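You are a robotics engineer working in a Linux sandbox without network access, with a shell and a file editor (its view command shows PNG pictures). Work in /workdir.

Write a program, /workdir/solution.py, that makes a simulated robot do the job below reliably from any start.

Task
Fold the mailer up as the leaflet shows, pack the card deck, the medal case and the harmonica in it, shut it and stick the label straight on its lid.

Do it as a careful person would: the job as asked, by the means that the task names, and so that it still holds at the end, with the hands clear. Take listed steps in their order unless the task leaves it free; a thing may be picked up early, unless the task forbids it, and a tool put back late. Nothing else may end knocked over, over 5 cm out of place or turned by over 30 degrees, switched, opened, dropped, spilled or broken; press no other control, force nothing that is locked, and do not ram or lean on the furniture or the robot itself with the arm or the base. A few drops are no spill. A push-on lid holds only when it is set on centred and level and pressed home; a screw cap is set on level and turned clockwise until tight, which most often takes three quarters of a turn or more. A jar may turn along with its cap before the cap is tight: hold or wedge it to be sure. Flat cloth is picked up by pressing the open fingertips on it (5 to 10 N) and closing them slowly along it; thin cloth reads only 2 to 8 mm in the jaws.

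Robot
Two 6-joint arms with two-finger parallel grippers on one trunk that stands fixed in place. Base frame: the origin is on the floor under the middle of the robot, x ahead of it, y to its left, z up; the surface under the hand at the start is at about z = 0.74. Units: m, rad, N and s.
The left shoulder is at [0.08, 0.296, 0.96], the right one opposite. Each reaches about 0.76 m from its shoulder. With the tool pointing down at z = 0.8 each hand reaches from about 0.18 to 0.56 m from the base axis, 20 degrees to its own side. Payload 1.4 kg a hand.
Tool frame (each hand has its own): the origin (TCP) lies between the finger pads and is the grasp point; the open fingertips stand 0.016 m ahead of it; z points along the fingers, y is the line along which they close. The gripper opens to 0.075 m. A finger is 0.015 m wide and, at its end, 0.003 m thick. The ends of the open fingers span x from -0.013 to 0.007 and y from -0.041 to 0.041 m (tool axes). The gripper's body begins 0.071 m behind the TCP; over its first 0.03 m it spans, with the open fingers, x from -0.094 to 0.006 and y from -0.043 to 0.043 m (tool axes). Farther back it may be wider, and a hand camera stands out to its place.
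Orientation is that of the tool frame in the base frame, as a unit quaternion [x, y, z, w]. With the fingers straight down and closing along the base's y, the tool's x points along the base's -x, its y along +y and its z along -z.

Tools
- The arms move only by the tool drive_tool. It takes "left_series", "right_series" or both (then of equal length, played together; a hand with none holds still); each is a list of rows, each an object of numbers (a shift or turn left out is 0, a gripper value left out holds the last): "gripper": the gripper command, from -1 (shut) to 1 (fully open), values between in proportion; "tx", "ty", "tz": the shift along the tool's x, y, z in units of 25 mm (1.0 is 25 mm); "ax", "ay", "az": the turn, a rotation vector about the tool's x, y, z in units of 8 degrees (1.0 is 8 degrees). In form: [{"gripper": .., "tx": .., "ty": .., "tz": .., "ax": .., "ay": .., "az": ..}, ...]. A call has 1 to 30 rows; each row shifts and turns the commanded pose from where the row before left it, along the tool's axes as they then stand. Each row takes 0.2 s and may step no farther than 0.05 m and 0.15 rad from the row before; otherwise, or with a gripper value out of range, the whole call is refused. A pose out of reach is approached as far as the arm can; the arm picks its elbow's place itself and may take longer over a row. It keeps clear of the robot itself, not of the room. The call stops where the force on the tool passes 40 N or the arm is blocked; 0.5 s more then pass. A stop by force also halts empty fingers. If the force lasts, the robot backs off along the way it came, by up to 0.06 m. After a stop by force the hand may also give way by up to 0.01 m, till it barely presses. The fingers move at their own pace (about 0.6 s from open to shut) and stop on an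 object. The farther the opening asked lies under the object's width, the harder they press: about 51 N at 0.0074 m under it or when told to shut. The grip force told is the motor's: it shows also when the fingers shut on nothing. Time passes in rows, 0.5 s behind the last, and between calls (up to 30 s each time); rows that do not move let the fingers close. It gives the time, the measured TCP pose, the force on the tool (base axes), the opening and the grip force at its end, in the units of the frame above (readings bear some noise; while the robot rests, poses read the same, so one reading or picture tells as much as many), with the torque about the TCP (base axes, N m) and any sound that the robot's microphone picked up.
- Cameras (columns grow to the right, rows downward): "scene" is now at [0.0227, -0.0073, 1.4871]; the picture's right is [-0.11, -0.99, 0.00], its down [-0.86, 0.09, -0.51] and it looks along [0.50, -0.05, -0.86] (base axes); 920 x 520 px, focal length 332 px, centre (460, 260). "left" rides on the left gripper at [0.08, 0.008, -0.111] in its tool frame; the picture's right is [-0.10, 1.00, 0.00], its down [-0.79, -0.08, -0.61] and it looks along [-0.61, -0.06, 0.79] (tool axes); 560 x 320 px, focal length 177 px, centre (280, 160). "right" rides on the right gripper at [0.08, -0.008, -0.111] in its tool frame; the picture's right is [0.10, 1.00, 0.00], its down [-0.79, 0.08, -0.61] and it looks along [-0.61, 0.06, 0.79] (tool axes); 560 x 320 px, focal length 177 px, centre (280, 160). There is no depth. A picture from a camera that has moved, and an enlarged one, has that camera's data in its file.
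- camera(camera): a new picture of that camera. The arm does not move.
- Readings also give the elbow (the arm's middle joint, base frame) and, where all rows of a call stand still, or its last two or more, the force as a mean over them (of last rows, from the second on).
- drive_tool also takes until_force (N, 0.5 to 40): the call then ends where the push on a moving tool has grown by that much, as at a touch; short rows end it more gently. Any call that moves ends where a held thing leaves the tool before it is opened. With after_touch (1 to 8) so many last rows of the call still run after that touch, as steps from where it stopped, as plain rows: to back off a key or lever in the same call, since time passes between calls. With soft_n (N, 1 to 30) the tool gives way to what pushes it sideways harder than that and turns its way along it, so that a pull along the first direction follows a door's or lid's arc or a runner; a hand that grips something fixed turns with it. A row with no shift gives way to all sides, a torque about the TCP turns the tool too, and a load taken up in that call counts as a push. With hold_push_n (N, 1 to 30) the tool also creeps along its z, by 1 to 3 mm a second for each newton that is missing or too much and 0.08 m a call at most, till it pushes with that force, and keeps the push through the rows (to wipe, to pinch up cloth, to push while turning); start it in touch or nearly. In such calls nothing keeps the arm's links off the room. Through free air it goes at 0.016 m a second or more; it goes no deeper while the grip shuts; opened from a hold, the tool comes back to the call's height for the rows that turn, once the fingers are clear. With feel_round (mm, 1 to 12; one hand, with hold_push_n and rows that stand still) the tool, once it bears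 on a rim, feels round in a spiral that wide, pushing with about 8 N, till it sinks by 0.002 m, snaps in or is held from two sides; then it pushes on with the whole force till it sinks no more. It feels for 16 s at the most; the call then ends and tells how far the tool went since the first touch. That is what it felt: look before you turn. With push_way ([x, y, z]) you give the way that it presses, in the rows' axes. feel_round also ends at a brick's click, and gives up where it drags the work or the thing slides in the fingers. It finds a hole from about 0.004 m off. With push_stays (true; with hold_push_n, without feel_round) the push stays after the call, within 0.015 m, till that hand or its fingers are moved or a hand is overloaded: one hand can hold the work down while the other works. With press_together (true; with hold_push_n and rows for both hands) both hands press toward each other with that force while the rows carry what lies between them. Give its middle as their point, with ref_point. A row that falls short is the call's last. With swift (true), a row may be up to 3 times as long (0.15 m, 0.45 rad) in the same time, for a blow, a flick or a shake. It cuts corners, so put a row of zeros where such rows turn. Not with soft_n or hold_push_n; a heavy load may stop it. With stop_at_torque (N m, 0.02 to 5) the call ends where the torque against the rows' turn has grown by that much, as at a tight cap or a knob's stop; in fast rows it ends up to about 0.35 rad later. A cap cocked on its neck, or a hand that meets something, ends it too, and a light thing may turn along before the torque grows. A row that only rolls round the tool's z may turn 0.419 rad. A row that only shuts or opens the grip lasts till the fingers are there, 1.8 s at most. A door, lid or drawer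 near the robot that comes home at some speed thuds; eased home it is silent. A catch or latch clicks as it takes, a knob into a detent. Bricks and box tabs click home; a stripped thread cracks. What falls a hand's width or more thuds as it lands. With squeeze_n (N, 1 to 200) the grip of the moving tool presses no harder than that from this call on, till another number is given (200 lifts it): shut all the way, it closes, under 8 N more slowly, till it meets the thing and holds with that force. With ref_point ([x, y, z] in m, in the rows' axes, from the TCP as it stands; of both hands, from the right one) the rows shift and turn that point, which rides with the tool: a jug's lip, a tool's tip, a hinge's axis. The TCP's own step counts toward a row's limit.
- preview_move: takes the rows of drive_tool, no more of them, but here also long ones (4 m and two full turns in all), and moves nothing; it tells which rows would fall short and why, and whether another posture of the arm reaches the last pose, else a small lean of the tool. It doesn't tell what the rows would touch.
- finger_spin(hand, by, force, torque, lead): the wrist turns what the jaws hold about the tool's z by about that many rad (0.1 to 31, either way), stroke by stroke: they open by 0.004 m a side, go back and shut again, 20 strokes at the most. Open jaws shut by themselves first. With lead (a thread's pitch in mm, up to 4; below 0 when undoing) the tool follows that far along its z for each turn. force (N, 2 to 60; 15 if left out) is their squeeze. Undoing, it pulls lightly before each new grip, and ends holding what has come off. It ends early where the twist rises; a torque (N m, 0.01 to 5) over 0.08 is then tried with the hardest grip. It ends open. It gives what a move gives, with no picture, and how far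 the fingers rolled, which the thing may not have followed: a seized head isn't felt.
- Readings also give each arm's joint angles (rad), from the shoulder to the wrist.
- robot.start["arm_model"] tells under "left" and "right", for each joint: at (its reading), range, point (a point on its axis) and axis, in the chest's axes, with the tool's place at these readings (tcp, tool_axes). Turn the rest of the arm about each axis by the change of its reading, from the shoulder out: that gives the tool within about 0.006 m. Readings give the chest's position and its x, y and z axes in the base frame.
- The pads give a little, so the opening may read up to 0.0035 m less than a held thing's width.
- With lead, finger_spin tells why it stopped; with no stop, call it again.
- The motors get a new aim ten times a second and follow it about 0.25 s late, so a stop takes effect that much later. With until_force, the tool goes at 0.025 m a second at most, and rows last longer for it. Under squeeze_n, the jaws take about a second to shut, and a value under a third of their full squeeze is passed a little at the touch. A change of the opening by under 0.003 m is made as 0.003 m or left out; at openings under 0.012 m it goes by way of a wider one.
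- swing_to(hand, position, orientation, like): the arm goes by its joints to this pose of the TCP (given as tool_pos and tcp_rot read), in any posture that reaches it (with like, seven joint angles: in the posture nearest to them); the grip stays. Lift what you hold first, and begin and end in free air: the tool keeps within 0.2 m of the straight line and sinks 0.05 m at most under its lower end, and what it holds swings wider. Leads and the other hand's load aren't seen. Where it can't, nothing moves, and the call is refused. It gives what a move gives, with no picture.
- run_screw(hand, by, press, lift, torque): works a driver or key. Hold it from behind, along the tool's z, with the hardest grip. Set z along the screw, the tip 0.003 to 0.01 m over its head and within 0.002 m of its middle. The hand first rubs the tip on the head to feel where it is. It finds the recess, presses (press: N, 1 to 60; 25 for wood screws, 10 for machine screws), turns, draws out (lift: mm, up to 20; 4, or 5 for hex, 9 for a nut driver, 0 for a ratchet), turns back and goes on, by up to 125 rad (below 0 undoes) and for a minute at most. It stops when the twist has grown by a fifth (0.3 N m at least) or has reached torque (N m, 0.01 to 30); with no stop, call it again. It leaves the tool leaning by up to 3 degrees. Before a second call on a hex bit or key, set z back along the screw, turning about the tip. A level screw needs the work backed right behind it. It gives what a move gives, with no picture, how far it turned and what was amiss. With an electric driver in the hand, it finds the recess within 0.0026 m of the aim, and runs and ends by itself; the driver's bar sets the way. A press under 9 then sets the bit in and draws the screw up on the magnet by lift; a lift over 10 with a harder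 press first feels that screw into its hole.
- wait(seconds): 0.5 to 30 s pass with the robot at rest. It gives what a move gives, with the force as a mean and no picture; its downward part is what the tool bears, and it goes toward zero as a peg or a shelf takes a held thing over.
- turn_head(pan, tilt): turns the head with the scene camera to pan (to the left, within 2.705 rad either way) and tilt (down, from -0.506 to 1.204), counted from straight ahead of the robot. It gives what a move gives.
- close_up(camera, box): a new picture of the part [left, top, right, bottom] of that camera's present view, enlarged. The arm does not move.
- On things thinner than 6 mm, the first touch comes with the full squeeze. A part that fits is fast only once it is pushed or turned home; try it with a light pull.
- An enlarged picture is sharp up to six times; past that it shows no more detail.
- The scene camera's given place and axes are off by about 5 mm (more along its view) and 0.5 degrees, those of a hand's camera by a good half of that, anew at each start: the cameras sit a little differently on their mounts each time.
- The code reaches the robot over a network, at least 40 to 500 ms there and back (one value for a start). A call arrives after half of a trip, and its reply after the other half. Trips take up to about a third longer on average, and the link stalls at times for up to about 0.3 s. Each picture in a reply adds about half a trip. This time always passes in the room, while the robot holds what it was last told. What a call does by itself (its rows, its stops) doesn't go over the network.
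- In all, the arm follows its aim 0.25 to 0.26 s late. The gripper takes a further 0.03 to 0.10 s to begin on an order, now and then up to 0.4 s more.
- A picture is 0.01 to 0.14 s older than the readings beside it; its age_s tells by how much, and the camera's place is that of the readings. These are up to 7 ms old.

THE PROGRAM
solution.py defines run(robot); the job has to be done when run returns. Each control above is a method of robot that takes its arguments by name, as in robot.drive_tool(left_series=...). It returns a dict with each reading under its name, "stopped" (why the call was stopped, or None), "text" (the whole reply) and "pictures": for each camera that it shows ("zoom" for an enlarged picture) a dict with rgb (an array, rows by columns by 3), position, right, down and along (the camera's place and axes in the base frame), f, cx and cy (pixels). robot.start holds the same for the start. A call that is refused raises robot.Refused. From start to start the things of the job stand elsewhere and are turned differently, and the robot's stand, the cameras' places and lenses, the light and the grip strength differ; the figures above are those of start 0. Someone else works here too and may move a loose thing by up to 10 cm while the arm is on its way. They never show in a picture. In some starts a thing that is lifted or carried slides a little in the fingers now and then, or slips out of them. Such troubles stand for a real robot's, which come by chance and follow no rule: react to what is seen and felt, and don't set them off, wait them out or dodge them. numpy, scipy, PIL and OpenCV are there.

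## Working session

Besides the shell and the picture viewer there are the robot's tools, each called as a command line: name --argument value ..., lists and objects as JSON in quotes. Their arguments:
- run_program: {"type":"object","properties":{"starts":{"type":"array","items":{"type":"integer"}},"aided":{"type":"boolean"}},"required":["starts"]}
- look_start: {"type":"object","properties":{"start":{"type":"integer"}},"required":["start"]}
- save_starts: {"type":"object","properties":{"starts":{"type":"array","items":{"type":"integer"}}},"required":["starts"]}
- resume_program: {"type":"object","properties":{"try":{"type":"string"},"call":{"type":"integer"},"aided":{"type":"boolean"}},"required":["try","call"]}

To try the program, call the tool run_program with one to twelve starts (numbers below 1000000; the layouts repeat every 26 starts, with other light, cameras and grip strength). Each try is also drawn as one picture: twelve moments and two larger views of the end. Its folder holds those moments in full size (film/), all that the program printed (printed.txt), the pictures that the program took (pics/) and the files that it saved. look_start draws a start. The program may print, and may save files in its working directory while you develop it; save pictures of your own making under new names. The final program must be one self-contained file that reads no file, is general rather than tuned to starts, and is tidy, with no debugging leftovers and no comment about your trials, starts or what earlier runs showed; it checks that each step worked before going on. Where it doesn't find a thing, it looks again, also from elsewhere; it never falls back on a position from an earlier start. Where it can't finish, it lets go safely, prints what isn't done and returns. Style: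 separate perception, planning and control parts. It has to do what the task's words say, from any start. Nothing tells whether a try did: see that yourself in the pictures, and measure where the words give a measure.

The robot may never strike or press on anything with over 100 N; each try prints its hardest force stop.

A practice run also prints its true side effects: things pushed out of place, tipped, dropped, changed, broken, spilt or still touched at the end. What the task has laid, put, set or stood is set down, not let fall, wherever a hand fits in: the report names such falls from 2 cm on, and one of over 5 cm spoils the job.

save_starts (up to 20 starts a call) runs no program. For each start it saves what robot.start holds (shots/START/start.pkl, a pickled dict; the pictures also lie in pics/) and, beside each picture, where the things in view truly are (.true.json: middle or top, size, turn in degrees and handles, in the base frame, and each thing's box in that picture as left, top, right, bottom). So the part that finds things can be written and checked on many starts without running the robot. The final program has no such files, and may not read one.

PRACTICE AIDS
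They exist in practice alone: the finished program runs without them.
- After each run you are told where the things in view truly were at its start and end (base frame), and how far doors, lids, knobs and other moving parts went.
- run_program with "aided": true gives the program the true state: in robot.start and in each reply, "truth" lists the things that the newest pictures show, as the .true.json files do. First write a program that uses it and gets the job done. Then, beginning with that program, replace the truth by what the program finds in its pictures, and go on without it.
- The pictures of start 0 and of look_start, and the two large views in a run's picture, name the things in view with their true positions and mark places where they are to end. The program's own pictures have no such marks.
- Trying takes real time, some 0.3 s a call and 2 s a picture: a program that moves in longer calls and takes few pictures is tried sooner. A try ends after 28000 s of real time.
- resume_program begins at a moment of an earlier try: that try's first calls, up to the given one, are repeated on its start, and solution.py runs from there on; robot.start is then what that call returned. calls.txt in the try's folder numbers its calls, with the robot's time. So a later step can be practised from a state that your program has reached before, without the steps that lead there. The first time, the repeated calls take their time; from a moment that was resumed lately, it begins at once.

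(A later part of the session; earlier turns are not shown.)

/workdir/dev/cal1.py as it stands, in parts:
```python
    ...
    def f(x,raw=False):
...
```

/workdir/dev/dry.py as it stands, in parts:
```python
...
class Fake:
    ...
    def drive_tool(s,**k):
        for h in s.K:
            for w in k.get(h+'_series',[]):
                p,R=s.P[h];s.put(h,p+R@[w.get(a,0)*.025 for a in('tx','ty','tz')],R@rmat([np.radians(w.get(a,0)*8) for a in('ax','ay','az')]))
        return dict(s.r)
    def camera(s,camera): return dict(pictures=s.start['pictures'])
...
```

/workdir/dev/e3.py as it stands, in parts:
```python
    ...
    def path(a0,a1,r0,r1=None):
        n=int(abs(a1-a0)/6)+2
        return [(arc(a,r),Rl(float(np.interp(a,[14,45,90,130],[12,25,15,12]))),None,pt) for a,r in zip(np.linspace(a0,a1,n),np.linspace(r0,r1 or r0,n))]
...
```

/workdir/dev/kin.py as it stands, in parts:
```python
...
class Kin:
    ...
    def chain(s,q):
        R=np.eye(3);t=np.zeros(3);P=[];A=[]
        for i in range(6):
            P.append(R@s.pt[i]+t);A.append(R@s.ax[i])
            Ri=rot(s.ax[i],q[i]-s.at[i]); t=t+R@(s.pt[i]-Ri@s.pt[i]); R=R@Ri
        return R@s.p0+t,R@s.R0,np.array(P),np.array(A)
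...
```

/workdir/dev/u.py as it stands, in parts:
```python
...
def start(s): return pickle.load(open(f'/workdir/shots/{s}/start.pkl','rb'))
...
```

View /workdir/dev/t.png

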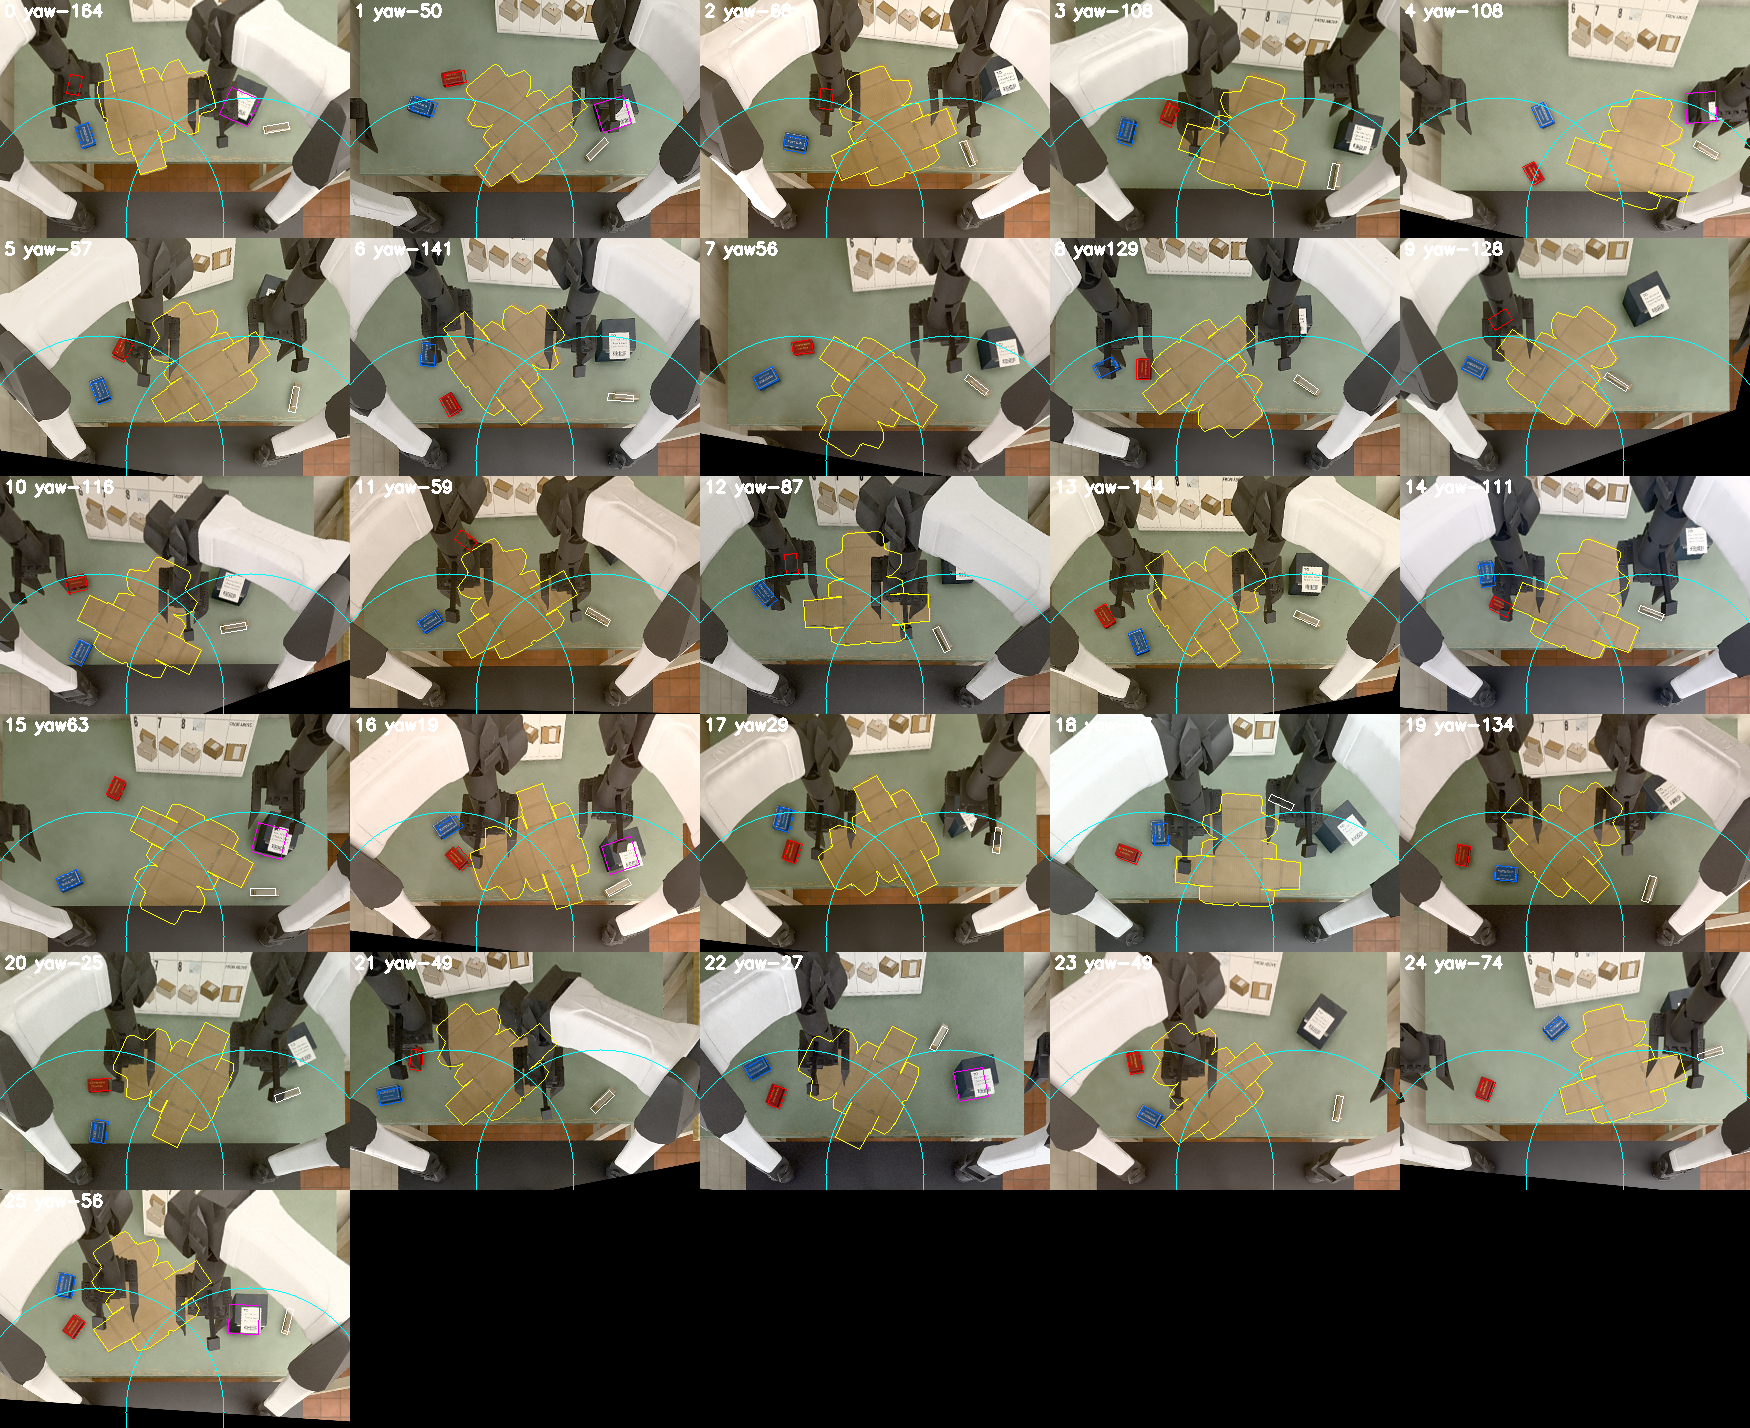

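```bash
cd /workdir/dev; python3 - <<'E'
from u import *
from kin import *
np.set_printoptions(suppress=True,precision=4)
st=start(12);K=Kin(st,'left')
print(K.at,K.rng.T)
for q in ([0,0,0,0,0,0],[0,1.57,1.57,0,0,0]):
    p,R,P,A=K.chain(np.array(q,float));print('q',q);print(np.c_[P,A]);print(p);print(R)
print(st['arm_model']['left'].keys(), st.keys())
print(st['text'][:1500])
E
```

```text
[0.27   0.2225 1.6769 1.2453 1.5636 0.2698] [[-2.5831 -1.5359  0.0349 -1.5359  0.0349 -2.0595]
 [ 3.0194  2.0595  3.0543  1.5359  3.1067  2.0595]]
q [0, 0, 0, 0, 0, 0]
[[ 0.0599  0.3     0.9191  0.      0.     -1.    ]
 [ 0.0799  0.2999  0.96    0.0001  1.      0.    ]
 [ 0.0799  0.3     1.224   0.0001  1.      0.    ]
 [ 0.0199  0.3     1.469   0.0001  1.     -0.    ]
 [-0.0196  0.3     1.543  -1.      0.0001  0.0001]
 [ 0.02    0.2647  1.543   0.0001  1.      0.0001]]
[0.0639 0.1336 1.5431]
[[ 1.      0.0001 -0.0001]
 [-0.0001 -0.0001 -1.    ]
 [-0.0001  1.     -0.0001]]
q [0, 1.57, 1.57, 0, 0, 0]
[[ 0.0599  0.3     0.9191  0.      0.     -1.    ]
 [ 0.0799  0.2999  0.96    0.0001  1.      0.    ]
 [ 0.3439  0.3     0.9603  0.0001  1.     -0.    ]
 [ 0.4043  0.3     0.7153  0.0001  1.     -0.    ]
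 [ 0.4439  0.3     0.6414  1.     -0.0001  0.0015]
 [ 0.4044  0.2646  0.6414  0.0001  1.     -0.0001]]
[0.3604 0.1336 0.6412]
[[-1.      0.0015 -0.0001]
 [ 0.0001 -0.0001 -1.    ]
 [-0.0015 -1.      0.0001]]
dict_keys(['at', 'range', 'point', 'axis', 'slides', 'tcp', 'tool_axes']) dict_keys(['stopped', 'text', 'time', 'left_tool_pos', 'left_tcp_rot', 'left_contact_force', 'left_wrist_torque', 'left_width', 'left_grip_force', 'left_joint angles', 'left_elbow', 'right_tool_pos', 'right_tcp_rot', 'right_contact_force', 'right_wrist_torque', 'right_width', 'right_grip_force', 'right_joint angles', 'right_elbow', 'chest position', 'chest axes', 'head pan, tilt', 'pictures', 'arm_model'])
time: 0.0
left_tool_pos: [0.3325, 0.211, 0.9551]
left_tcp_rot: [0.0, 1.0, -0.003, -0.003]
left_contact_force: [0.0, 1.1, 0.2]
left_wrist_torque: [0.01, 0.01, 0.02]
left_width: 0.0749
left_grip_force: 0.1
left_joint angles: [0.271, 0.222, 0.0, 1.677, 1.246, 1.564, 0.271]
left_elbow: [0.1348, 0.279, 1.2171]
right_tool_pos: [0.2652, -0.0607, 0.9996]
right_tcp_rot: [0.001, 1.0, -0.004, -0.003]
right_contact_force: [0.2, -0.4, 0.1]
right_wrist_torque: [-0.01, 0.04, 0.0]
right_width: 0.0749
right_grip_force: 0.0
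right_joint angles: [0.766, 0.297, 0.0, 1.407, 1.449, 1.573, 0.768]
right_elbow: [0.1301, -0.232, 1.2121]
chest position: [-0.0001, -0.0, 0.96]
chest axes: [[1.0, -0.0002, 0.0], [0.0002, 1.0, 0.0], [0.0, 0.0, 1.0]]
head pan, tilt: [0.051, 1.073]
```

```bash
mkdir -p /workdir/src; cd /workdir; cat > src/a_geo.py <<'E'
import numpy as np
import cv2
from scipy.ndimage import map_coordinates
from scipy.optimize import least_squares
from scipy.spatial.transform import Rotation

# ======================================================================
# Geometry
# ======================================================================

EX, EY, EZ = np.eye(3)
SIDES = ("left", "right")
TABLE_Z = 0.74


def unit(v):
    v = np.asarray(v, float)
    return v / np.maximum(np.linalg.norm(v, axis=-1, keepdims=True), 1e-12)


def dot(a, b):
    return np.sum(a * b, axis=-1)


def rotation(vector):
    """Rotation matrix of a rotation vector (rad); also for a stack of them."""
    return Rotation.from_rotvec(vector).as_matrix()


def rotation_vector(matrix):
    return Rotation.from_matrix(matrix).as_rotvec()


def turned(axis, degrees):
    """Matrix of a turn about a unit axis."""
    x, y, z = axis
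    cross = np.array([[0, -z, y], [z, 0, -x], [-y, x, 0]], float)
    angle = np.radians(degrees)
    return np.eye(3) + np.sin(angle) * cross + (1 - np.cos(angle)) * cross @ cross


def frame(axes=np.eye(3), origin=(0, 0, 0)):
    """Homogeneous transform; axes and origin may be stacks."""
    axes, origin = np.asarray(axes, float), np.asarray(origin, float)
    result = np.zeros(np.broadcast_shapes(axes.shape[:-2], origin.shape[:-1]) + (4, 4))
    result[..., :3, :3] = axes
    result[..., :3, 3] = origin
    result[..., 3, 3] = 1
    return result


def inverse(T):
    axes = np.swapaxes(T[..., :3, :3], -1, -2)
    return frame(axes, -(axes @ T[..., :3, 3:])[..., 0])


def place(T, points):
    """Points given in the frame T, in the frame that T is given in."""
    points = np.asarray(points, float)
    if points.ndim == 1:
        return T[..., :3, :3] @ points + T[..., :3, 3]
    return points @ np.swapaxes(T[..., :3, :3], -1, -2) + T[..., None, :3, 3]


def wrap(degrees, period=360):
    return (degrees + period / 2) % period - period / 2
E
cat > src/b_arm.py <<'E'


# ======================================================================
# Model of an arm
# ======================================================================

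UPPER_ARM, FOREARM, FOREARM_OFFSET, WRIST_LINK = 0.264, 0.245, 0.060, 0.074
SHOULDER_OFFSET = 0.020
TCP_FROM_WRIST = np.array([0.044, 0.0, 0.1664])
USED_JOINTS = [0, 1, 3, 4, 5, 6]
TIP = np.array([0.001, 0.0, 0.016])


class Arm:
    """Kinematics of one arm. Joint angles and poses may be stacks."""

    def __init__(self, start, side):
        self.side = side
        model = start["arm_model"][side]
        self.limits = np.array(model["range"])[USED_JOINTS]
        points = np.array(model["point"]) + start["chest position"]
        self.base = np.array([points[0][0], points[0][1], points[1][2]])

    def links(self, q):
        """Frames of the turret, upper arm, forearm, wrist link, wrist and tool."""
        q = np.asarray(q, float)
        zero = np.zeros_like(q[..., 0])
        out = np.stack([np.cos(q[..., 0]), -np.sin(q[..., 0]), zero], -1)
        across = np.stack([np.sin(q[..., 0]), np.cos(q[..., 0]), zero], -1)

        def pitched(angle):
            c, s = np.cos(angle)[..., None], np.sin(angle)[..., None]
            return out * c - EZ * s, out * s + EZ * c

        def axes(x, y, z):
            return np.stack([x, y, z], -1)

        x2, z2 = pitched(q[..., 1])
        x3, z3 = pitched(q[..., 1] + q[..., 2])
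        x4, z4 = pitched(q[..., 1] + q[..., 2] + q[..., 3])
        shoulder = self.base + SHOULDER_OFFSET * out
        elbow = shoulder + UPPER_ARM * z2
        knuckle = elbow + FOREARM * z3 - FOREARM_OFFSET * x3
        wrist = knuckle + WRIST_LINK * z4
        c5, s5, c6, s6 = (f(q[..., j, None]) for j in (4, 5) for f in (np.cos, np.sin))
        z5, y5 = z4 * s5 - across * c5, across * s5 + z4 * c5
        tool = axes(x4 * c6 - y5 * s6, x4 * s6 + y5 * c6, z5)
        all_axes = [axes(out, across, EZ + 0 * out), axes(x2, across, z2), axes(x3, across, z3),
                    axes(x4, across, z4), axes(x4, y5, z5), tool]
        origins = [self.base + 0 * out, shoulder, elbow, knuckle, wrist, wrist + tool @ TCP_FROM_WRIST]
        return frame(np.stack(all_axes, -3), np.stack(origins, -2))

    def tool(self, q):
        return self.links(q)[..., 5, :, :]

    def solve(self, T):
        """Joint angles for tool poses, and how far inside its limits the arm then is (rad)."""
        x, z = T[..., :3, 0], T[..., :3, 2]
        wrist = T[..., :3, 3] - T[..., :3, :3] @ TCP_FROM_WRIST - self.base
        q1 = -np.arctan2(wrist[..., 1], wrist[..., 0])
        out = np.stack([np.cos(q1), -np.sin(q1), 0 * q1], -1)
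        across = np.stack([np.sin(q1), np.cos(q1), 0 * q1], -1)
        pitch = np.arctan2(dot(z, out), z[..., 2]) % (2 * np.pi)
        q5 = np.arccos(np.clip(-dot(z, across), -1, 1))
        x4 = out * np.cos(pitch)[..., None] - EZ * np.sin(pitch)[..., None]
        q6 = np.arctan2(-dot(x, np.cross(z, x4)), dot(x, x4))
        r = dot(wrist, out) - SHOULDER_OFFSET - WRIST_LINK * np.sin(pitch)
        h = wrist[..., 2] - WRIST_LINK * np.cos(pitch)
        lower = np.hypot(FOREARM, FOREARM_OFFSET)
        cosine = (r * r + h * h - UPPER_ARM ** 2 - lower ** 2) / (2 * UPPER_ARM * lower)
        bend = np.arccos(np.clip(cosine, -1, 1))
        q2 = np.arctan2(r, h) - np.arctan2(lower * np.sin(bend), UPPER_ARM + lower * np.cos(bend))
        q3 = bend + np.arctan2(FOREARM_OFFSET, FOREARM)
        q = np.stack([q1, q2, q3, pitch - q2 - q3, q5, q6], -1)
        slack = np.minimum(q - self.limits[:, 0], self.limits[:, 1] - q).min(-1)
        return q, np.minimum(slack, (0.985 - cosine) * 2)

    def jacobian(self, q, point=(0, 0, 0)):
        """Rates of a tool point's place and of the tool's turn, by joint."""
        L = self.links(q)
        axes = np.stack([-L[..., 0, :3, 2], L[..., 1, :3, 1], L[..., 2, :3, 1], L[..., 3, :3, 1],
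                         -L[..., 4, :3, 0], -L[..., 5, :3, 2]], -2)
        arms = place(L[..., 5, :, :], point)[..., None, :] - L[..., [0, 1, 2, 3, 4, 4], :3, 3]
        return np.swapaxes(np.concatenate([np.cross(axes, arms), axes], -1), -1, -2)
E
cat > /tmp/t.py <<'E'
import sys;sys.path.insert(0,'/workdir/dev')
exec(open('/workdir/src/a_geo.py').read()+open('/workdir/src/b_arm.py').read())
from u import start
np.set_printoptions(suppress=True,precision=4)
for s in range(0,26,3):
  st=start(s)
  for h in SIDES:
    A=Arm(st,h);q=np.array(st[h+'_joint angles'])[USED_JOINTS];T=A.tool(q)
    Tm=frame(Rotation.from_quat(st[h+'_tcp_rot']).as_matrix(),st[h+'_tool_pos'])
    print(s,h,A.base,(T-Tm)[:3,3]*1e3,np.abs(T-Tm)[:3,:3].max(),A.solve(Tm)[0]-q,np.abs(A.solve(T)[0]-q).max())
q=np.array([.3,.8,1.2,.5,1,.7]);J=A.jacobian(q,TIP)
for j in range(6):
    d=np.eye(6)[j]*1e-6;print(np.abs(J[:3,j]-(place(A.tool(q+d),TIP)-place(A.tool(q),TIP))/1e-6).max(),np.abs(J[3:,j]-rotation_vector(A.tool(q+d)[:3,:3]@A.tool(q)[:3,:3].T)/1e-6).max())
E
python3 /tmp/t.py
```

```text
0 left [0.06   0.3001 0.9598] [ 0.1317  0.0427 -0.678 ] 0.0002389966563692853 [ 0.0003 -0.0005 -0.002   0.0027  0.0002  0.0003] 1.1102230246251565e-15
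0 right [ 0.06   -0.2999  0.9598] [   0.1293 -398.6725   -0.0624] 0.0032993360787134623 [-1.1652 -0.0003  0.0004  0.0004  0.0088 -1.1632] 8.881784197001252e-16
3 left [0.0599 0.2999 0.9601] [-0.0397  0.0141  0.0827] 0.0013604628893027328 [-0.0005 -0.0008  0.0014 -0.0016 -0.0009 -0.0004] 4.440892098500626e-16
3 right [ 0.0599 -0.3001  0.9601] [ -0.0884 -85.8043  -0.1666] 0.007716767716660357 [-0.2485 -0.0005 -0.0002 -0.0002  0.0078 -0.2525] 1.5543122344752192e-15
6 left [0.0599 0.2999 0.96  ] [-0.18   -0.377   0.0775] 0.001970441348616292 [-0.0012  0.0011 -0.0011  0.001   0.0004  0.0008] 2.220446049250313e-16
6 right [ 0.0599 -0.3001  0.96  ] [   0.1238 -398.998    -0.2181] 0.012006307301466117 [-1.1625  0.0006 -0.0015  0.0016  0.014  -1.1625] 8.881784197001252e-16
9 left [0.06   0.3    0.9601] [-0.0371 -0.1002  0.2695] 0.0007065761319642039 [-0.0006  0.0006  0.0004 -0.0005 -0.0007 -0.0006] 2.220446049250313e-16
9 right [ 0.06   -0.3     0.9601] [  0.1131 356.833   -0.2211] 0.030782722189286987 [ 0.951   0.0001 -0.0011  0.0004 -0.0255  0.947 ] 4.996003610813204e-16
12 left [0.0599 0.3    0.96  ] [-0.322  -0.0466  0.0742] 0.0008976541602779501 [-0.0007  0.0019 -0.0019  0.0008 -0.0006 -0.0007] 4.440892098500626e-16
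12 right [ 0.0599 -0.3     0.96  ] [  -0.1789 -478.5179   -0.3185] 0.017515282048490857 [-1.5315 -0.0006 -0.0006 -0.0003 -0.0038 -1.5355] 4.440892098500626e-16
15 left [0.0598 0.2999 0.9601] [-0.4489 -0.1638 -0.15  ] 0.0010705749815821883 [ 0.0006  0.0008 -0.0016 -0.0002  0.0007  0.0006] 6.661338147750939e-16
15 right [ 0.0598 -0.3001  0.9601] [  -0.3117 -112.1386    0.0481] 0.006597407174954281 [-0.3127 -0.0009  0.0011 -0.0023  0.0087 -0.3147] 1.1102230246251565e-15
18 left [0.06   0.2999 0.9598] [ 0.1443  0.0375 -0.2897] 0.000995231892191035 [-0.0001  0.0001 -0.0011  0.0014 -0.0008  0.0009] 4.440892098500626e-16
18 right [ 0.06   -0.3001  0.9598] [   0.1173 -279.8144   -0.3716] 0.006753902925160395 [-0.933  -0.0011 -0.0004 -0.0001  0.0102 -0.933 ] 1.1102230246251565e-15
21 left [0.0599 0.2998 0.9596] [-0.0455 -0.3907 -0.6937] 0.0016143001885102664 [-0.0023  0.0014 -0.0042  0.004  -0.0019 -0.0023] 7.494005416219807e-16
21 right [ 0.0599 -0.3002  0.9596] [  -0.0863 -523.0453   -0.2755] 0.0029608682340717977 [-1.598   0.0008 -0.0021  0.0009  0.0046 -1.598 ] 1.1102230246251565e-15
24 left [0.06   0.2999 0.9597] [-0.1531 -0.0279 -0.2683] 0.0007167087991681951 [-0.0004  0.0003 -0.0015  0.0011 -0.0008 -0.0004] 4.440892098500626e-16
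24 right [ 0.06   -0.3001  0.9597] [   0.2637 -118.1205   -0.4155] 0.010434943578547694 [-0.3874  0.0004 -0.0018  0.0028  0.0115 -0.3874] 5.689893001203927e-16
2.4761872868817036e-07 4.250532640062426e-11
2.562195841465664e-07 2.0548407420051262e-10
1.657312617975304e-07 2.0548407420051262e-10
9.50937711352573e-08 2.0548407420051262e-10
7.095561485592761e-08 1.0122491733710604e-10
2.131589504905662e-08 4.3439030150693725e-11
```

```bash
cd /workdir; cat > dev/p1.py <<'E'
import pickle
LOG=open('log.txt','w')
def log(*a): print(*a,file=LOG,flush=True)
DOWN=np.diag([-1.,1,-1])
def rd(r,h): return frame(Rotation.from_quat(r[h+'_tcp_rot']).as_matrix(),r[h+'_tool_pos'])
def row(a,b,g=None):
    d=inverse(a)@b;t=d[:3,3]/.025;w=np.degrees(rotation_vector(d[:3,:3]))/8
    r=dict(zip(('tx','ty','tz','ax','ay','az'),map(float,np.r_[t,w])))
    if g is not None: r['gripper']=g
    return r
def ori(yaw,tilt,toward):
    a=np.radians(toward);return turned([np.sin(a),-np.cos(a),0],tilt)@turned(EZ,yaw)@DOWN
def run(robot):
    A={h:Arm(robot.start,h) for h in SIDES};cmd={h:rd(robot.start,h) for h in SIDES};D=[];PV=[];PI=[]
    rng=np.random.default_rng(1)
    def go(h,T,step=.04,g=None,tag=''):
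        q0,q1=A[h].solve(cmd[h])[0],A[h].solve(T)[0];n=1
        while True:
            P=A[h].tool(np.linspace(q0,q1,n+1));d=inverse(P[:-1])@P[1:]
            if np.linalg.norm(d[:,:3,3],axis=1).max()<=step and np.linalg.norm(rotation_vector(d[:,:3,:3]),axis=1).max()<.14: break
            n+=1
        for i in range(0,n,30):
            r=robot.drive_tool(**{h+'_series':[row(P[k],P[k+1],g) for k in range(i,min(n,i+30))]})
        if r['stopped']: log('stop',r['stopped']);T=rd(r,h)
        cmd[h]=T;D.append((tag,h,q0,q1,{k:v for k,v in r.items() if k not in('pictures','truth')}));return r
    def tip(p,R): return frame(R,np.array(p)-R@TIP)
    go('right',tip([.25,-.45,.95],DOWN),g=-1)
    # free moves
    for i in range(14):
        while True:
            T=tip([rng.uniform(.27,.45),rng.uniform(0,.25),rng.uniform(.82,.88)],ori(rng.uniform(-90,30),rng.uniform(0,45),rng.uniform(-120,0)))
            if A['left'].solve(T)[1]>.1: break
        go('left',T,g=-1,tag='free')
        for k in range(2):
            T=frame(T[:3,:3],T[:3,3]+rng.normal(0,.008,3));go('left',T,step=.005,tag='small')
        if i<8:
            r=robot.camera(camera='scene');PI.append((r['pictures']['scene'],dict(cmd),D[-1][-1]))
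    # presses
    for p,R in (([.40,.06,.743],DOWN),([.40,.06,.743],ori(-80,30,-90)),([.36,.15,.743],ori(0,30,-20))):
        p=np.array(p);go('left',tip(p+[0,0,.03],R));go('left',tip(p,R),step=.005)
        for d in ([0,0,-.015],[0,0,-.03],[0,0,-.045],[.012,0,-.045],[-.012,0,-.045],[0,.012,-.045],[0,-.012,-.045],[0,0,-.02]):
            go('left',tip(p+d,R),step=.005,tag='press')
        go('left',tip(p+[0,0,.05],R))
    go('left',tip([.25,.42,.92],DOWN))
    for Tr in (tip([.37,-.03,.8],ori(45,0,0)),tip([.37,0,.8],ori(90,30,90)),tip([.4,0,.8],ori(0,35,60)),tip([.36,0,.8],ori(0,15,0))):
        go('right',Tr);n=0
        r=robot.camera(camera='scene');PI.append((r['pictures']['scene'],dict(cmd),D[-1][-1]))
        while n<30:
            R=ori(rng.uniform(-140,60),rng.uniform(0,55),rng.uniform(-150,30))
            p=Tr[:3,3]+[rng.uniform(-.12,.12),0,rng.uniform(-.02,.1)]
            P=np.array([tip(p+[0,y,0],R) for y in np.linspace(.25,-.03,29)])
            if A['left'].solve(P)[1].min()<.05: continue
            n+=1
            try: r=robot.preview_move(left_series=[row(a,b) for a,b in zip([cmd['left'],*P[:-1]],P)])
            except robot.Refused as e: log('refused',e);continue
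            PV.append((P,D[-1][-1],{k:v for k,v in r.items() if k not in('pictures','truth')}))
            if n<3: log(PV[-1][-1])
    pickle.dump((D,PV,PI),open('data.pkl','wb'))
E
cat src/a_geo.py src/b_arm.py dev/p1.py > solution.py
```

```text
(no output)
```

run_program --starts '[12]'

```text
start 12: the program ran to its end; ended at 165 s after 213 calls; force stops 0; side effects: none; picture: runs/018_start12/film.png
truly, at the start (base frame, m): mailer middle [0.41, 0.033, 0.741], turned -87.0 degrees; card deck middle [0.47, 0.441, 0.748], turned -139.0 degrees; mailer inside top [0.414, 0.033, 0.743], turned -87.0 degrees; medal case middle [0.597, 0.334, 0.748], turned -174.0 degrees; harmonica middle [0.296, -0.266, 0.748], turned -151.0 degrees; label middle [0.524, -0.319, 0.815], turned -88.0 degrees; mailer left front ear middle [0.31, 0.15, 0.741], turned to -0.0 degrees (shut 90.0, open 0.0); mailer left wall top middle [0.402, 0.208, 0.741], turned to 0.0 degrees (shut 90.0, open 0.0); mailer left inner wall middle [0.4, 0.247, 0.741], turned to 0.0 degrees (shut 90.0, open 0.0); mailer left outer wall middle [0.403, 0.168, 0.741], turned to -0.0 degrees (shut 90.0, open 0.0); mailer right front ear middle [0.321, -0.093, 0.741], turned to -0.0 degrees (shut 90.0, open 0.0); mailer front wall middle [0.315, 0.029, 0.741], turned to -0.0 degrees (shut 90.0, open 0.0); mailer left back ear middle [0.498, 0.159, 0.741], turned to 0.0 degrees (shut 90.0, open 0.0); mailer right outer wall middle [0.416, -0.102, 0.741], turned to -0.0 degrees (shut 90.0, open 0.0); mailer right wall top middle [0.418, -0.142, 0.741], turned to 0.0 degrees (shut 90.0, open 0.0); mailer back wall middle [0.505, 0.037, 0.741], turned to -0.0 degrees (shut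 90.0, open 0.0)
truly, at the end (base frame, m): mailer middle [0.443, 0.007, 0.742], turned -88.0 degrees; card deck middle [0.47, 0.441, 0.748], turned -139.0 degrees; mailer inside top [0.447, 0.007, 0.743], turned -88.0 degrees; medal case middle [0.597, 0.334, 0.748], turned -174.0 degrees; harmonica middle [0.296, -0.266, 0.748], turned -151.0 degrees; label middle [0.524, -0.319, 0.815], turned -88.0 degrees; mailer front wall middle [0.348, 0.003, 0.742], turned to 0.0 degrees (shut 90.0, open 0.0); mailer left front ear middle [0.345, 0.125, 0.742], turned to 0.1 degrees (shut 90.0, open 0.0); mailer right front ear middle [0.354, -0.118, 0.742], turned to 0.0 degrees (shut 90.0, open 0.0); mailer left outer wall middle [0.438, 0.142, 0.742], turned to -0.0 degrees (shut 90.0, open 0.0); mailer right outer wall middle [0.449, -0.128, 0.742], turned to -0.0 degrees (shut 90.0, open 0.0); mailer back wall middle [0.539, 0.011, 0.742], turned to -0.0 degrees (shut 90.0, open 0.0); mailer left wall top middle [0.437, 0.182, 0.742], turned to 0.3 degrees (shut 90.0, open 0.0); mailer right wall top middle [0.45, -0.168, 0.742], turned to 0.0 degrees (shut 90.0, open 0.0); mailer left back ear middle [0.533, 0.132, 0.742], turned to 0.0 degrees (shut 90.0, open 0.0); mailer right back ear middle [0.542, -0.111, 0.742], turned to 0.0 degrees (shut 90.0, open 0.0)
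truly, parts that move: mailer left front ear turns from 90 (shut) to 0 (open) degrees: -0 at the start, -0 to 0.1 on the way, 0.1 at the end; mailer left wall top turns from 90 (shut) to 0 (open) degrees: 0 at the start, 0 to 0.3 on the way, 0.3 at the end; mailer left inner wall turns from 90 (shut) to 0 (open) degrees: 0 at the start, 0 to 0 on the way, 0 at the end; mailer left outer wall turns from 90 (shut) to 0 (open) degrees: -0 at the start, -0 to -0 on the way, -0 at the end; mailer right front ear turns from 90 (shut) to 0 (open) degrees: -0 at the start, -0 to -0 on the way, 0 at the end; mailer front wall turns from 90 (shut) to 0 (open) degrees: -0 at the start, -0 to -0 on the way, 0 at the end; mailer left back ear turns from 90 (shut) to 0 (open) degrees: 0 at the start, 0 to 0 on the way, 0 at the end; mailer right outer wall turns from 90 (shut) to 0 (open) degrees: -0 at the start, -0 to -0 on the way, -0 at the end
```

```bash
cd /workdir; cut -c1-1200 $(ls -d runs/* | tail -1)/log.txt
```

```text
{'stopped': None, 'text': 'left hand would fall short: row 16, 17, 18, 19, 20, 21, 22, 23, 24, 25, 26, 27, 28, 29 (row 16: the arm would meet the other arm; short by 0.008 m and 0.0 rad; no clear posture reaches the last pose from here; it does with the tool turned by [0.087, -0.506, 0.122] rad about the base axes)', 'left hand would fall short': 'row 16, 17, 18, 19, 20, 21, 22, 23, 24, 25, 26, 27, 28, 29 (row 16: the arm would meet the other arm; short by 0.008 m and 0.0 rad; no clear posture reaches the last pose from here; it does with the tool turned by [0.087, -0.506, 0.122] rad about the base axes)'}
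{'stopped': None, 'text': 'left hand would fall short: row 23, 24, 25, 26, 27, 28, 29 (row 23: the arm would meet the other arm; short by 0.007 m and 0.0 rad; no clear posture reaches the last pose from here)', 'left hand would fall short': 'row 23, 24, 25, 26, 27, 28, 29 (row 23: the arm would meet the other arm; short by 0.007 m and 0.0 rad; no clear posture reaches the last pose from here)'}
{'stopped': None, 'text': 'every row is in reach', 'every row is in reach': ''}
{'stopped': None, 'text': 'every row is in reach', 'every row is in reach': ''}
{'stopped': None, 'text': 'left hand would fall short: row 28, 29 (row 28: the arm would meet the other arm; short by 0.009 m and 0.0 rad; no clear posture reaches the last pose from here; it does with the tool turned by [-0.244, -0.052, 0.105] rad about the base axes)', 'left hand would fall short': 'row 28, 29 (row 28: the arm would meet the other arm; short by 0.009 m and 0.0 rad; no clear posture reaches the last pose from here; it does with the tool turned by [-0.244, -0.052, 0.105] rad about the base axes)'}
{'stopped': None, 'text': 'left hand would fall short: row 21, 22, 23, 24, 25, 26, 27, 28, 29 (row 21: the arm would meet the other arm; short by 0.011 m and 0.0 rad; no clear posture reaches the last pose from here)', 'left hand would fall short': 'row 21, 22, 23, 24, 25, 26, 27, 28, 29 (row 21: the arm would meet the other arm; short by 0.011 m and 0.0 rad; no clear posture reaches the last pose from here)'}
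{'stopped': None, 'text': "left hand would fall short: row 1, 2, 3, 4, 5, 6, 7, 8, 9, 10, 11, 12, 13, 14, 15, 16, 17, 18, 19, 20, 21, 22, 23, 24, 25, 26, 27, 28, 29 (row 1: the arm would meet the robot's body; short by 0.113 m and 0.506 rad; another posture of the arm reaches the last pose)", 'left hand would fall short': "row 1, 2, 3, 4, 5, 6, 7, 8, 9, 10, 11, 12, 13, 14, 15, 16, 17, 18, 19, 20, 21, 22, 23, 24, 25, 26, 27, 28, 29 (row 1: the arm would meet the robot's body; short by 0.113 m and 0.506 rad; another posture of the arm reaches the last pose)"}
{'stopped': None, 'text': 'left hand would fall short: row 10, 11, 12, 13, 14, 15, 16, 17, 18, 19, 20, 21, 22, 23, 24, 25, 26, 27, 28, 29 (row 10: the arm would meet the other arm; short by 0.007 m and 0.0 rad; no clear posture reaches the last pose from here; it does with the tool turned by [0.401, -0.332, 0.052] rad about the base axes)', 'left hand would fall short': 'row 10, 11, 12, 13, 14, 15, 16, 17, 18, 19, 20, 21, 22, 23, 24, 25, 26, 27, 28, 29 (row 10: the arm would meet the other arm; short by 0.007 m and 0.0 rad; no clear posture reaches the last pose from here; it does with the tool turned by [0.401, -0.332, 0.052] rad about the base axes)'}
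```

```bash
cd /workdir; cat > dev/lib.py <<'E'
import glob,pickle,sys
sys.path.insert(0,'/workdir/dev')
import u
def load(*names):
    g={}
    exec(''.join(open(f).read() for f in sorted(glob.glob('/workdir/src/*.py')) if not names or f.split('/')[-1][0] in names),g)
    return g
E
cat > /tmp/t.py <<'E'
import sys;sys.path.insert(0,'/workdir/dev')
from lib import *
globals().update(load('a','b'))
np.set_printoptions(suppress=True,precision=2,linewidth=200)
D,PV,PI=pickle.load(open('/workdir/runs/018_start12/data.pkl','rb'))
A={h:Arm(u.start(12),h) for h in SIDES}
def rd(r,h): return frame(Rotation.from_quat(r[h+'_tcp_rot']).as_matrix(),r[h+'_tool_pos'])
X=[];Y=[]
for tag,h,q0,q1,r in D:
    if not tag: continue
    q=A[h].solve(rd(r,h))[0];qj=np.array(r[h+'_joint angles'])[USED_JOINTS];tau=A[h].jacobian(q).T@np.r_[r[h+'_contact_force'],r[h+'_wrist_torque']]
    if tag=='press' or len(X)<24: print(tag[:3],'move',(q1-q0)*1e2,'lag',(q1-qj)*1e3,'tau',tau,'F',r[h+'_contact_force'])
    X.append(q1-qj);Y.append(tau)
X=np.array(X);Y=np.array(Y)
for j in range(6):
    c=np.polyfit(X[:,j],Y[:,j],1);print(j,c,np.std(Y[:,j]-np.polyval(c,X[:,j])))
E
python3 /tmp/t.py
```

```text
fre move [-26.14  10.59  35.23 -55.3  -22.05  16.5 ] lag [-3.09  6.82 -0.55  2.75 -3.06  2.33] tau [ 0.3  -0.25 -0.34 -0.11 -0.15  0.09] F [0.6, -1.2, 0.7]
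sma move [-1.43 -1.94  1.33  0.94 -0.13 -1.46] lag [-5.35 -0.58 -1.29  7.19 -4.33 -3.25] tau [ 0.1  -0.12 -0.3  -0.2  -0.09  0.07] F [0.7, -0.6, 0.0]
sma move [-0.07 -0.07 -1.92  2.   -0.01 -0.07] lag [-1.01 -2.25 -6.49  9.2  -4.39 -0.92] tau [ 0.24  0.34  0.27 -0.01 -0.03 -0.02] F [-0.1, -0.7, -1.2]
fre move [ 35.96  -3.61  -0.22   5.95  14.7  -68.48] lag [ 2.54 -2.34 -3.67  0.73  3.61 -2.74] tau [-0.17  0.   -0.3  -0.31  0.03 -0.  ] F [1.1, 0.1, -0.6]
sma move [ 1.3  -1.8   2.33 -0.64  0.09  1.3 ] lag [ 1.56 -2.33  3.62 -1.63  5.48  1.3 ] tau [-0.16 -0.2  -0.81 -0.58  0.09 -0.06] F [2.4, -0.3, -0.2]
sma move [-2.87 -3.33  0.66  2.9  -0.19 -2.88] lag [-2.16 -4.62  3.24  0.4   3.59 -4.47] tau [ 0.13 -0.04 -0.26 -0.22 -0.12  0.01] F [0.6, -0.7, -0.2]
fre move [  4.51  35.41 -52.93  11.99  12.28 -32.98] lag [ 2.95  7.5  -7.01  3.28  4.39 -4.3 ] tau [-0.27 -0.09  0.44  0.47  0.05  0.07] F [-1.6, 1.1, 0.7]
sma move [-3.76 -1.57  6.21 -4.78 -0.45 -3.74] lag [-1.69 -6.24  1.1  -2.5  -1.14 -3.7 ] tau [ 0.13 -0.3  -0.56 -0.32 -0.03 -0.03] F [1.3, -0.7, 0.5]
sma move [-3.59 -3.66  3.58 -0.04 -0.44 -3.57] lag [-2.61 -7.79  6.9  -0.92 -5.5  -2.37] tau [ 0.06 -0.09 -1.07 -0.92 -0.05 -0.03] F [3.7, -1.2, -0.7]
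fre move [ 62.42 -64.24  89.04 -54.59  25.56  11.53] lag [-3.42 -5.18  2.31  1.15  3.07 -3.09] tau [-0.02 -0.27 -1.04 -0.56  0.02 -0.19] F [2.7, -1.6, 0.4]
sma move [ 2.08  1.1   2.6  -3.13  0.84  1.99] lag [-0.59  0.87  0.26  1.84  4.52  3.78] tau [-0.28 -0.5  -1.06 -0.44  0.32 -0.22] F [2.7, -0.5, 1.6]
sma move [ 0.09 -0.52  0.31  0.24  0.04  0.08] lag [ 2.29 -4.37 -0.65  4.23  4.87  4.62] tau [ 0.07  0.04 -0.44 -0.4  -0.09 -0.03] F [1.4, -1.4, -1.2]
fre move [-65.11  14.04 -33.18  45.62 -31.15  93.05] lag [-0.78  6.98 -7.47  4.47 -2.62  3.15] tau [ 0.21  0.48  0.84  0.28 -0.01 -0.06] F [-1.5, -0.1, -1.8]
sma move [-2.1  -0.67  4.45 -3.74 -0.31 -2.07] lag [-0.76  0.24 -0.96  2.07 -3.74 -4.6 ] tau [ 0.18 -0.15 -0.41 -0.23 -0.16  0.06] F [0.7, -1.1, 0.3]
sma move [-0.7   4.56 -0.33 -4.22 -0.1  -0.69] lag [-1.77  5.85 -3.25 -0.1  -4.78 -4.53] tau [ 0.21 -0.23 -0.08  0.17 -0.13  0.07] F [-0.7, -0.8, 1.4]
fre move [ 29.03  27.26 -21.14 -33.97 -49.36  26.21] lag [ 2.53  6.44 -8.7   0.22 -2.4   1.56] tau [-0.37 -0.24  0.16  0.23 -0.   -0.09] F [-0.2, 2.0, 1.1]
sma move [ 0.12 -2.63  0.84  1.73  0.05  0.12] lag [ 2.72 -7.87 -0.27  3.48 -1.9  -1.2 ] tau [-0.06  1.21  1.14  0.29  0.34 -0.15] F [-0.5, 0.8, -3.4]
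sma move [ 1.6  -6.18  3.88  1.49  0.67  1.67] lag [ 0.75 -3.71 -1.45  6.36  2.81  0.48] tau [-0.34  0.18 -0.34 -0.31  0.21 -0.05] F [1.8, -0.5, -0.9]
fre move [   8.75    8.41   -8.56   -3.56   75.21 -154.32] lag [ 4.24  3.37 -3.1  -3.23  3.96 -5.7 ] tau [-0.6   0.14  1.41  0.95  0.29  0.15] F [-3.5, 3.4, 0.7]
sma move [ 2.3  -2.1   4.47 -1.85  1.04  2.11] lag [ 5.23 -6.62  2.65 -3.74  2.39  3.44] tau [ 0.21 -0.25 -0.81 -0.46 -0.08 -0.13] F [1.8, -1.4, 0.2]
sma move [-1.46  3.94  0.65 -4.92 -0.66 -1.34] lag [-2.33  4.74  1.15 -2.95 -4.2  -4.96] tau [ 0.66  0.09 -0.09 -0.06 -0.3   0.04] F [-0.5, -1.6, -0.3]
fre move [ -4.16  35.36 -81.96  72.79 -45.74  33.38] lag [ -2.96   9.35 -10.49   7.91  -7.6    2.81] tau [ 0.34  0.4   0.96  0.76 -0.08  0.1 ] F [-2.9, 1.3, -0.4]
sma move [-1.72 -0.49 -0.01  0.86 -0.36 -1.72] lag [-4.2   0.42 -3.6   7.55 -8.16 -5.43] tau [ 0.15 -0.16  0.03  0.14 -0.04  0.04] F [-0.6, 0.0, 0.5]
sma move [ 0.47 -0.16 -3.09  3.15  0.1   0.47] lag [ -2.54   0.8  -10.49  10.08  -7.2   -2.77] tau [ 0.07  0.3  -0.06 -0.26  0.01 -0.07] F [0.8, -0.7, -0.9]
pre move [ 0.    3.06  0.79 -3.85  0.    0.  ] lag [  2.31  29.44  13.75 -43.59   3.8   -1.69] tau [-0.58 -2.73 -1.69 -0.14  0.12  0.02] F [2.0, 0.2, 6.1]
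pre move [ 0.    3.25  0.42 -3.67  0.    0.  ] lag [  2.31  58.94  18.93 -80.28   4.8   -1.69] tau [-0.21 -4.07 -1.03  1.24 -0.13 -0.08] F [-2.5, 2.3, 11.9]
pre move [ 0.    3.43  0.05 -3.48  0.    0.  ] lag [   4.31   83.29   37.4  -130.1    11.8     0.31] tau [-0.73 -5.38 -0.46  2.52 -0.09 -0.28] F [-5.4, 6.0, 17.4]
pre move [-1.37  3.62 -7.53  3.91  0.   -1.37] lag [   0.64   78.47   33.07 -157.95   22.8    -2.36] tau [-0.41 -5.96 -1.5   1.9  -0.21 -0.06] F [-3.4, 3.3, 17.2]
pre move [ 2.8  -7.   14.59 -7.59  0.    2.8 ] lag [  18.62   85.49   41.96 -100.85   13.8    18.62] tau [-1.5  -7.81 -4.26  0.15  0.03 -0.1 ] F [3.7, 1.9, 18.8]
pre move [-3.71  1.28 -2.68  1.39  0.   -3.71] lag [  -3.44   84.3    34.2  -104.9    36.8    -4.44] tau [ 0.32 -6.23 -1.95  1.53 -0.57 -0.01] F [-3.3, 1.3, 17.7]
pre move [ 4.49  4.36 -9.08  4.73  0.    4.49] lag [  20.44   84.88   28.36 -142.64    1.8    20.44] tau [-1.5  -6.4  -1.91  1.68  0.22 -0.21] F [-1.4, 5.3, 17.9]
pre move [-2.21 -7.88  4.42  3.46  0.   -2.21] lag [  2.31  35.07  23.55 -63.03   1.8    2.31] tau [ 0.07 -3.56 -1.77  0.25 -0.22  0.05] F [0.3, -0.5, 8.8]
pre move [ 0.    3.9   0.61 -4.51  0.    0.  ] lag [  4.59  41.01   8.01 -45.43  13.84  -0.38] tau [-0.31 -2.74 -0.23  0.77 -0.25  0.15] F [-3.4, 3.3, 9.4]
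pre move [ 0.    4.08  0.27 -4.36  0.    0.  ] lag [ 13.59  74.86  10.71 -83.99  35.84  -9.38] tau [-0.65 -4.89 -0.52  1.28 -0.45  0.25] F [-5.6, 5.9, 16.6]
pre move [ 0.    4.25 -0.07 -4.18  0.    0.  ] lag [  24.59  106.36   17.03 -121.81   60.84  -21.38] tau [-1.55 -8.11 -1.49  1.63 -0.66  0.34] F [-7.0, 9.5, 26.3]
pre move [-1.4   2.74 -6.01  3.94 -0.37 -1.51] lag [  20.57  102.77   17.93 -157.45   76.19  -35.46] tau [-0.97 -7.47 -0.77  2.17 -0.95  0.54] F [-8.5, 8.6, 25.2]
pre move [ 2.88 -5.37 11.82 -7.81  0.76  3.09] lag [  35.37  101.09   33.14 -104.6    55.79  -19.52] tau [-2.49 -8.   -2.61  0.69 -0.24  0.21] F [-2.6, 9.2, 24.3]
pre move [-4.19  1.43 -3.35  3.92 -1.09 -4.51] lag [ 14.45  96.36  24.6  -97.4   93.85 -40.63] tau [-0.42 -7.77 -2.03  1.08 -1.16  0.41] F [-6.1, 5.4, 24.3]
pre move [ 5.35  2.5  -5.12  0.09  1.41  5.75] lag [  32.95  103.33   27.39 -131.47   46.95  -27.15] tau [-2.51 -7.56 -1.68  1.39 -0.21  0.29] F [-4.3, 10.4, 23.8]
pre move [-2.64 -8.29  2.59  6.93 -0.71 -2.82] lag [  8.59  38.43  21.28 -32.13  46.84 -16.38] tau [-0.5  -3.69 -1.83 -0.08 -0.32  0.15] F [-0.1, 1.4, 10.0]
pre move [ 0.    6.45  0.54 -6.99  0.    0.  ] lag [ 0.12 45.37  5.31 -6.22  4.79  1.17] tau [ 0.06 -3.41 -0.55 -0.07 -0.18  0.08] F [-5.2, 2.3, 14.4]
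pre move [ 0.    6.68  0.11 -6.79  0.    0.  ] lag [ 2.12 77.18  5.39 23.88 18.79 -0.83] tau [-0.54 -5.63 -0.56 -0.23 -0.1   0.07] F [-8.6, 6.0, 23.5]
pre move [ 0.    6.86 -0.33 -6.53  0.    0.  ] lag [ 3.12 93.75  5.14 89.56 33.79 -5.83] tau [-0.09 -6.76 -0.74 -0.82 -0.36  0.11] F [-10.5, 5.7, 26.3]
pre move [-1.73  1.7  -4.71  2.95 -0.86 -1.5 ] lag [  1.87  84.74  11.07  93.09  53.18 -15.8 ] tau [ 0.14 -6.62 -1.14 -0.93 -0.53  0.16] F [-9.4, 4.4, 23.9]
pre move [ 3.59 -3.3   9.32 -5.89  1.79  3.12] lag [  4.78  49.77  37.25 161.17  10.09  -8.64] tau [-0.09 -3.55 -2.98 -1.66 -0.09  0.12] F [2.2, -0.7, 8.5]
pre move [-5.83  0.89 -2.53  1.46 -2.91 -5.06] lag [-13.55  54.69  25.94 152.75  57.98 -28.22] tau [ 1.09 -4.05 -2.38 -1.49 -0.73  0.3 ] F [-1.8, -2.3, 11.4]
pre move [ 7.79  1.49 -4.37  3.15  3.89  6.76] lag [ 12.4   80.62  10.23 122.28  -3.15   1.4 ] tau [-0.95 -6.38 -0.99 -0.98  0.2  -0.1 ] F [-8.0, 7.3, 23.4]
pre move [ -3.83 -12.12   2.59   9.36  -1.91  -3.32] lag [ -3.88  15.41  22.15  94.89   4.79 -10.83] tau [ 0.55 -1.63 -1.22 -0.68 -0.34  0.18] F [-0.4, -1.6, 4.2]
0 [-63.78  -0.01] 0.29884912254984886
1 [-73.84  -0.1 ] 0.551614796200726
2 [-63.41  -0.21] 0.6844715948545972
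3 [-11.18  -0.05] 0.5520531617489051
4 [-10.34   0.01] 0.16255108828438417
5 [-11.2   -0.01] 0.09232512339631178
```

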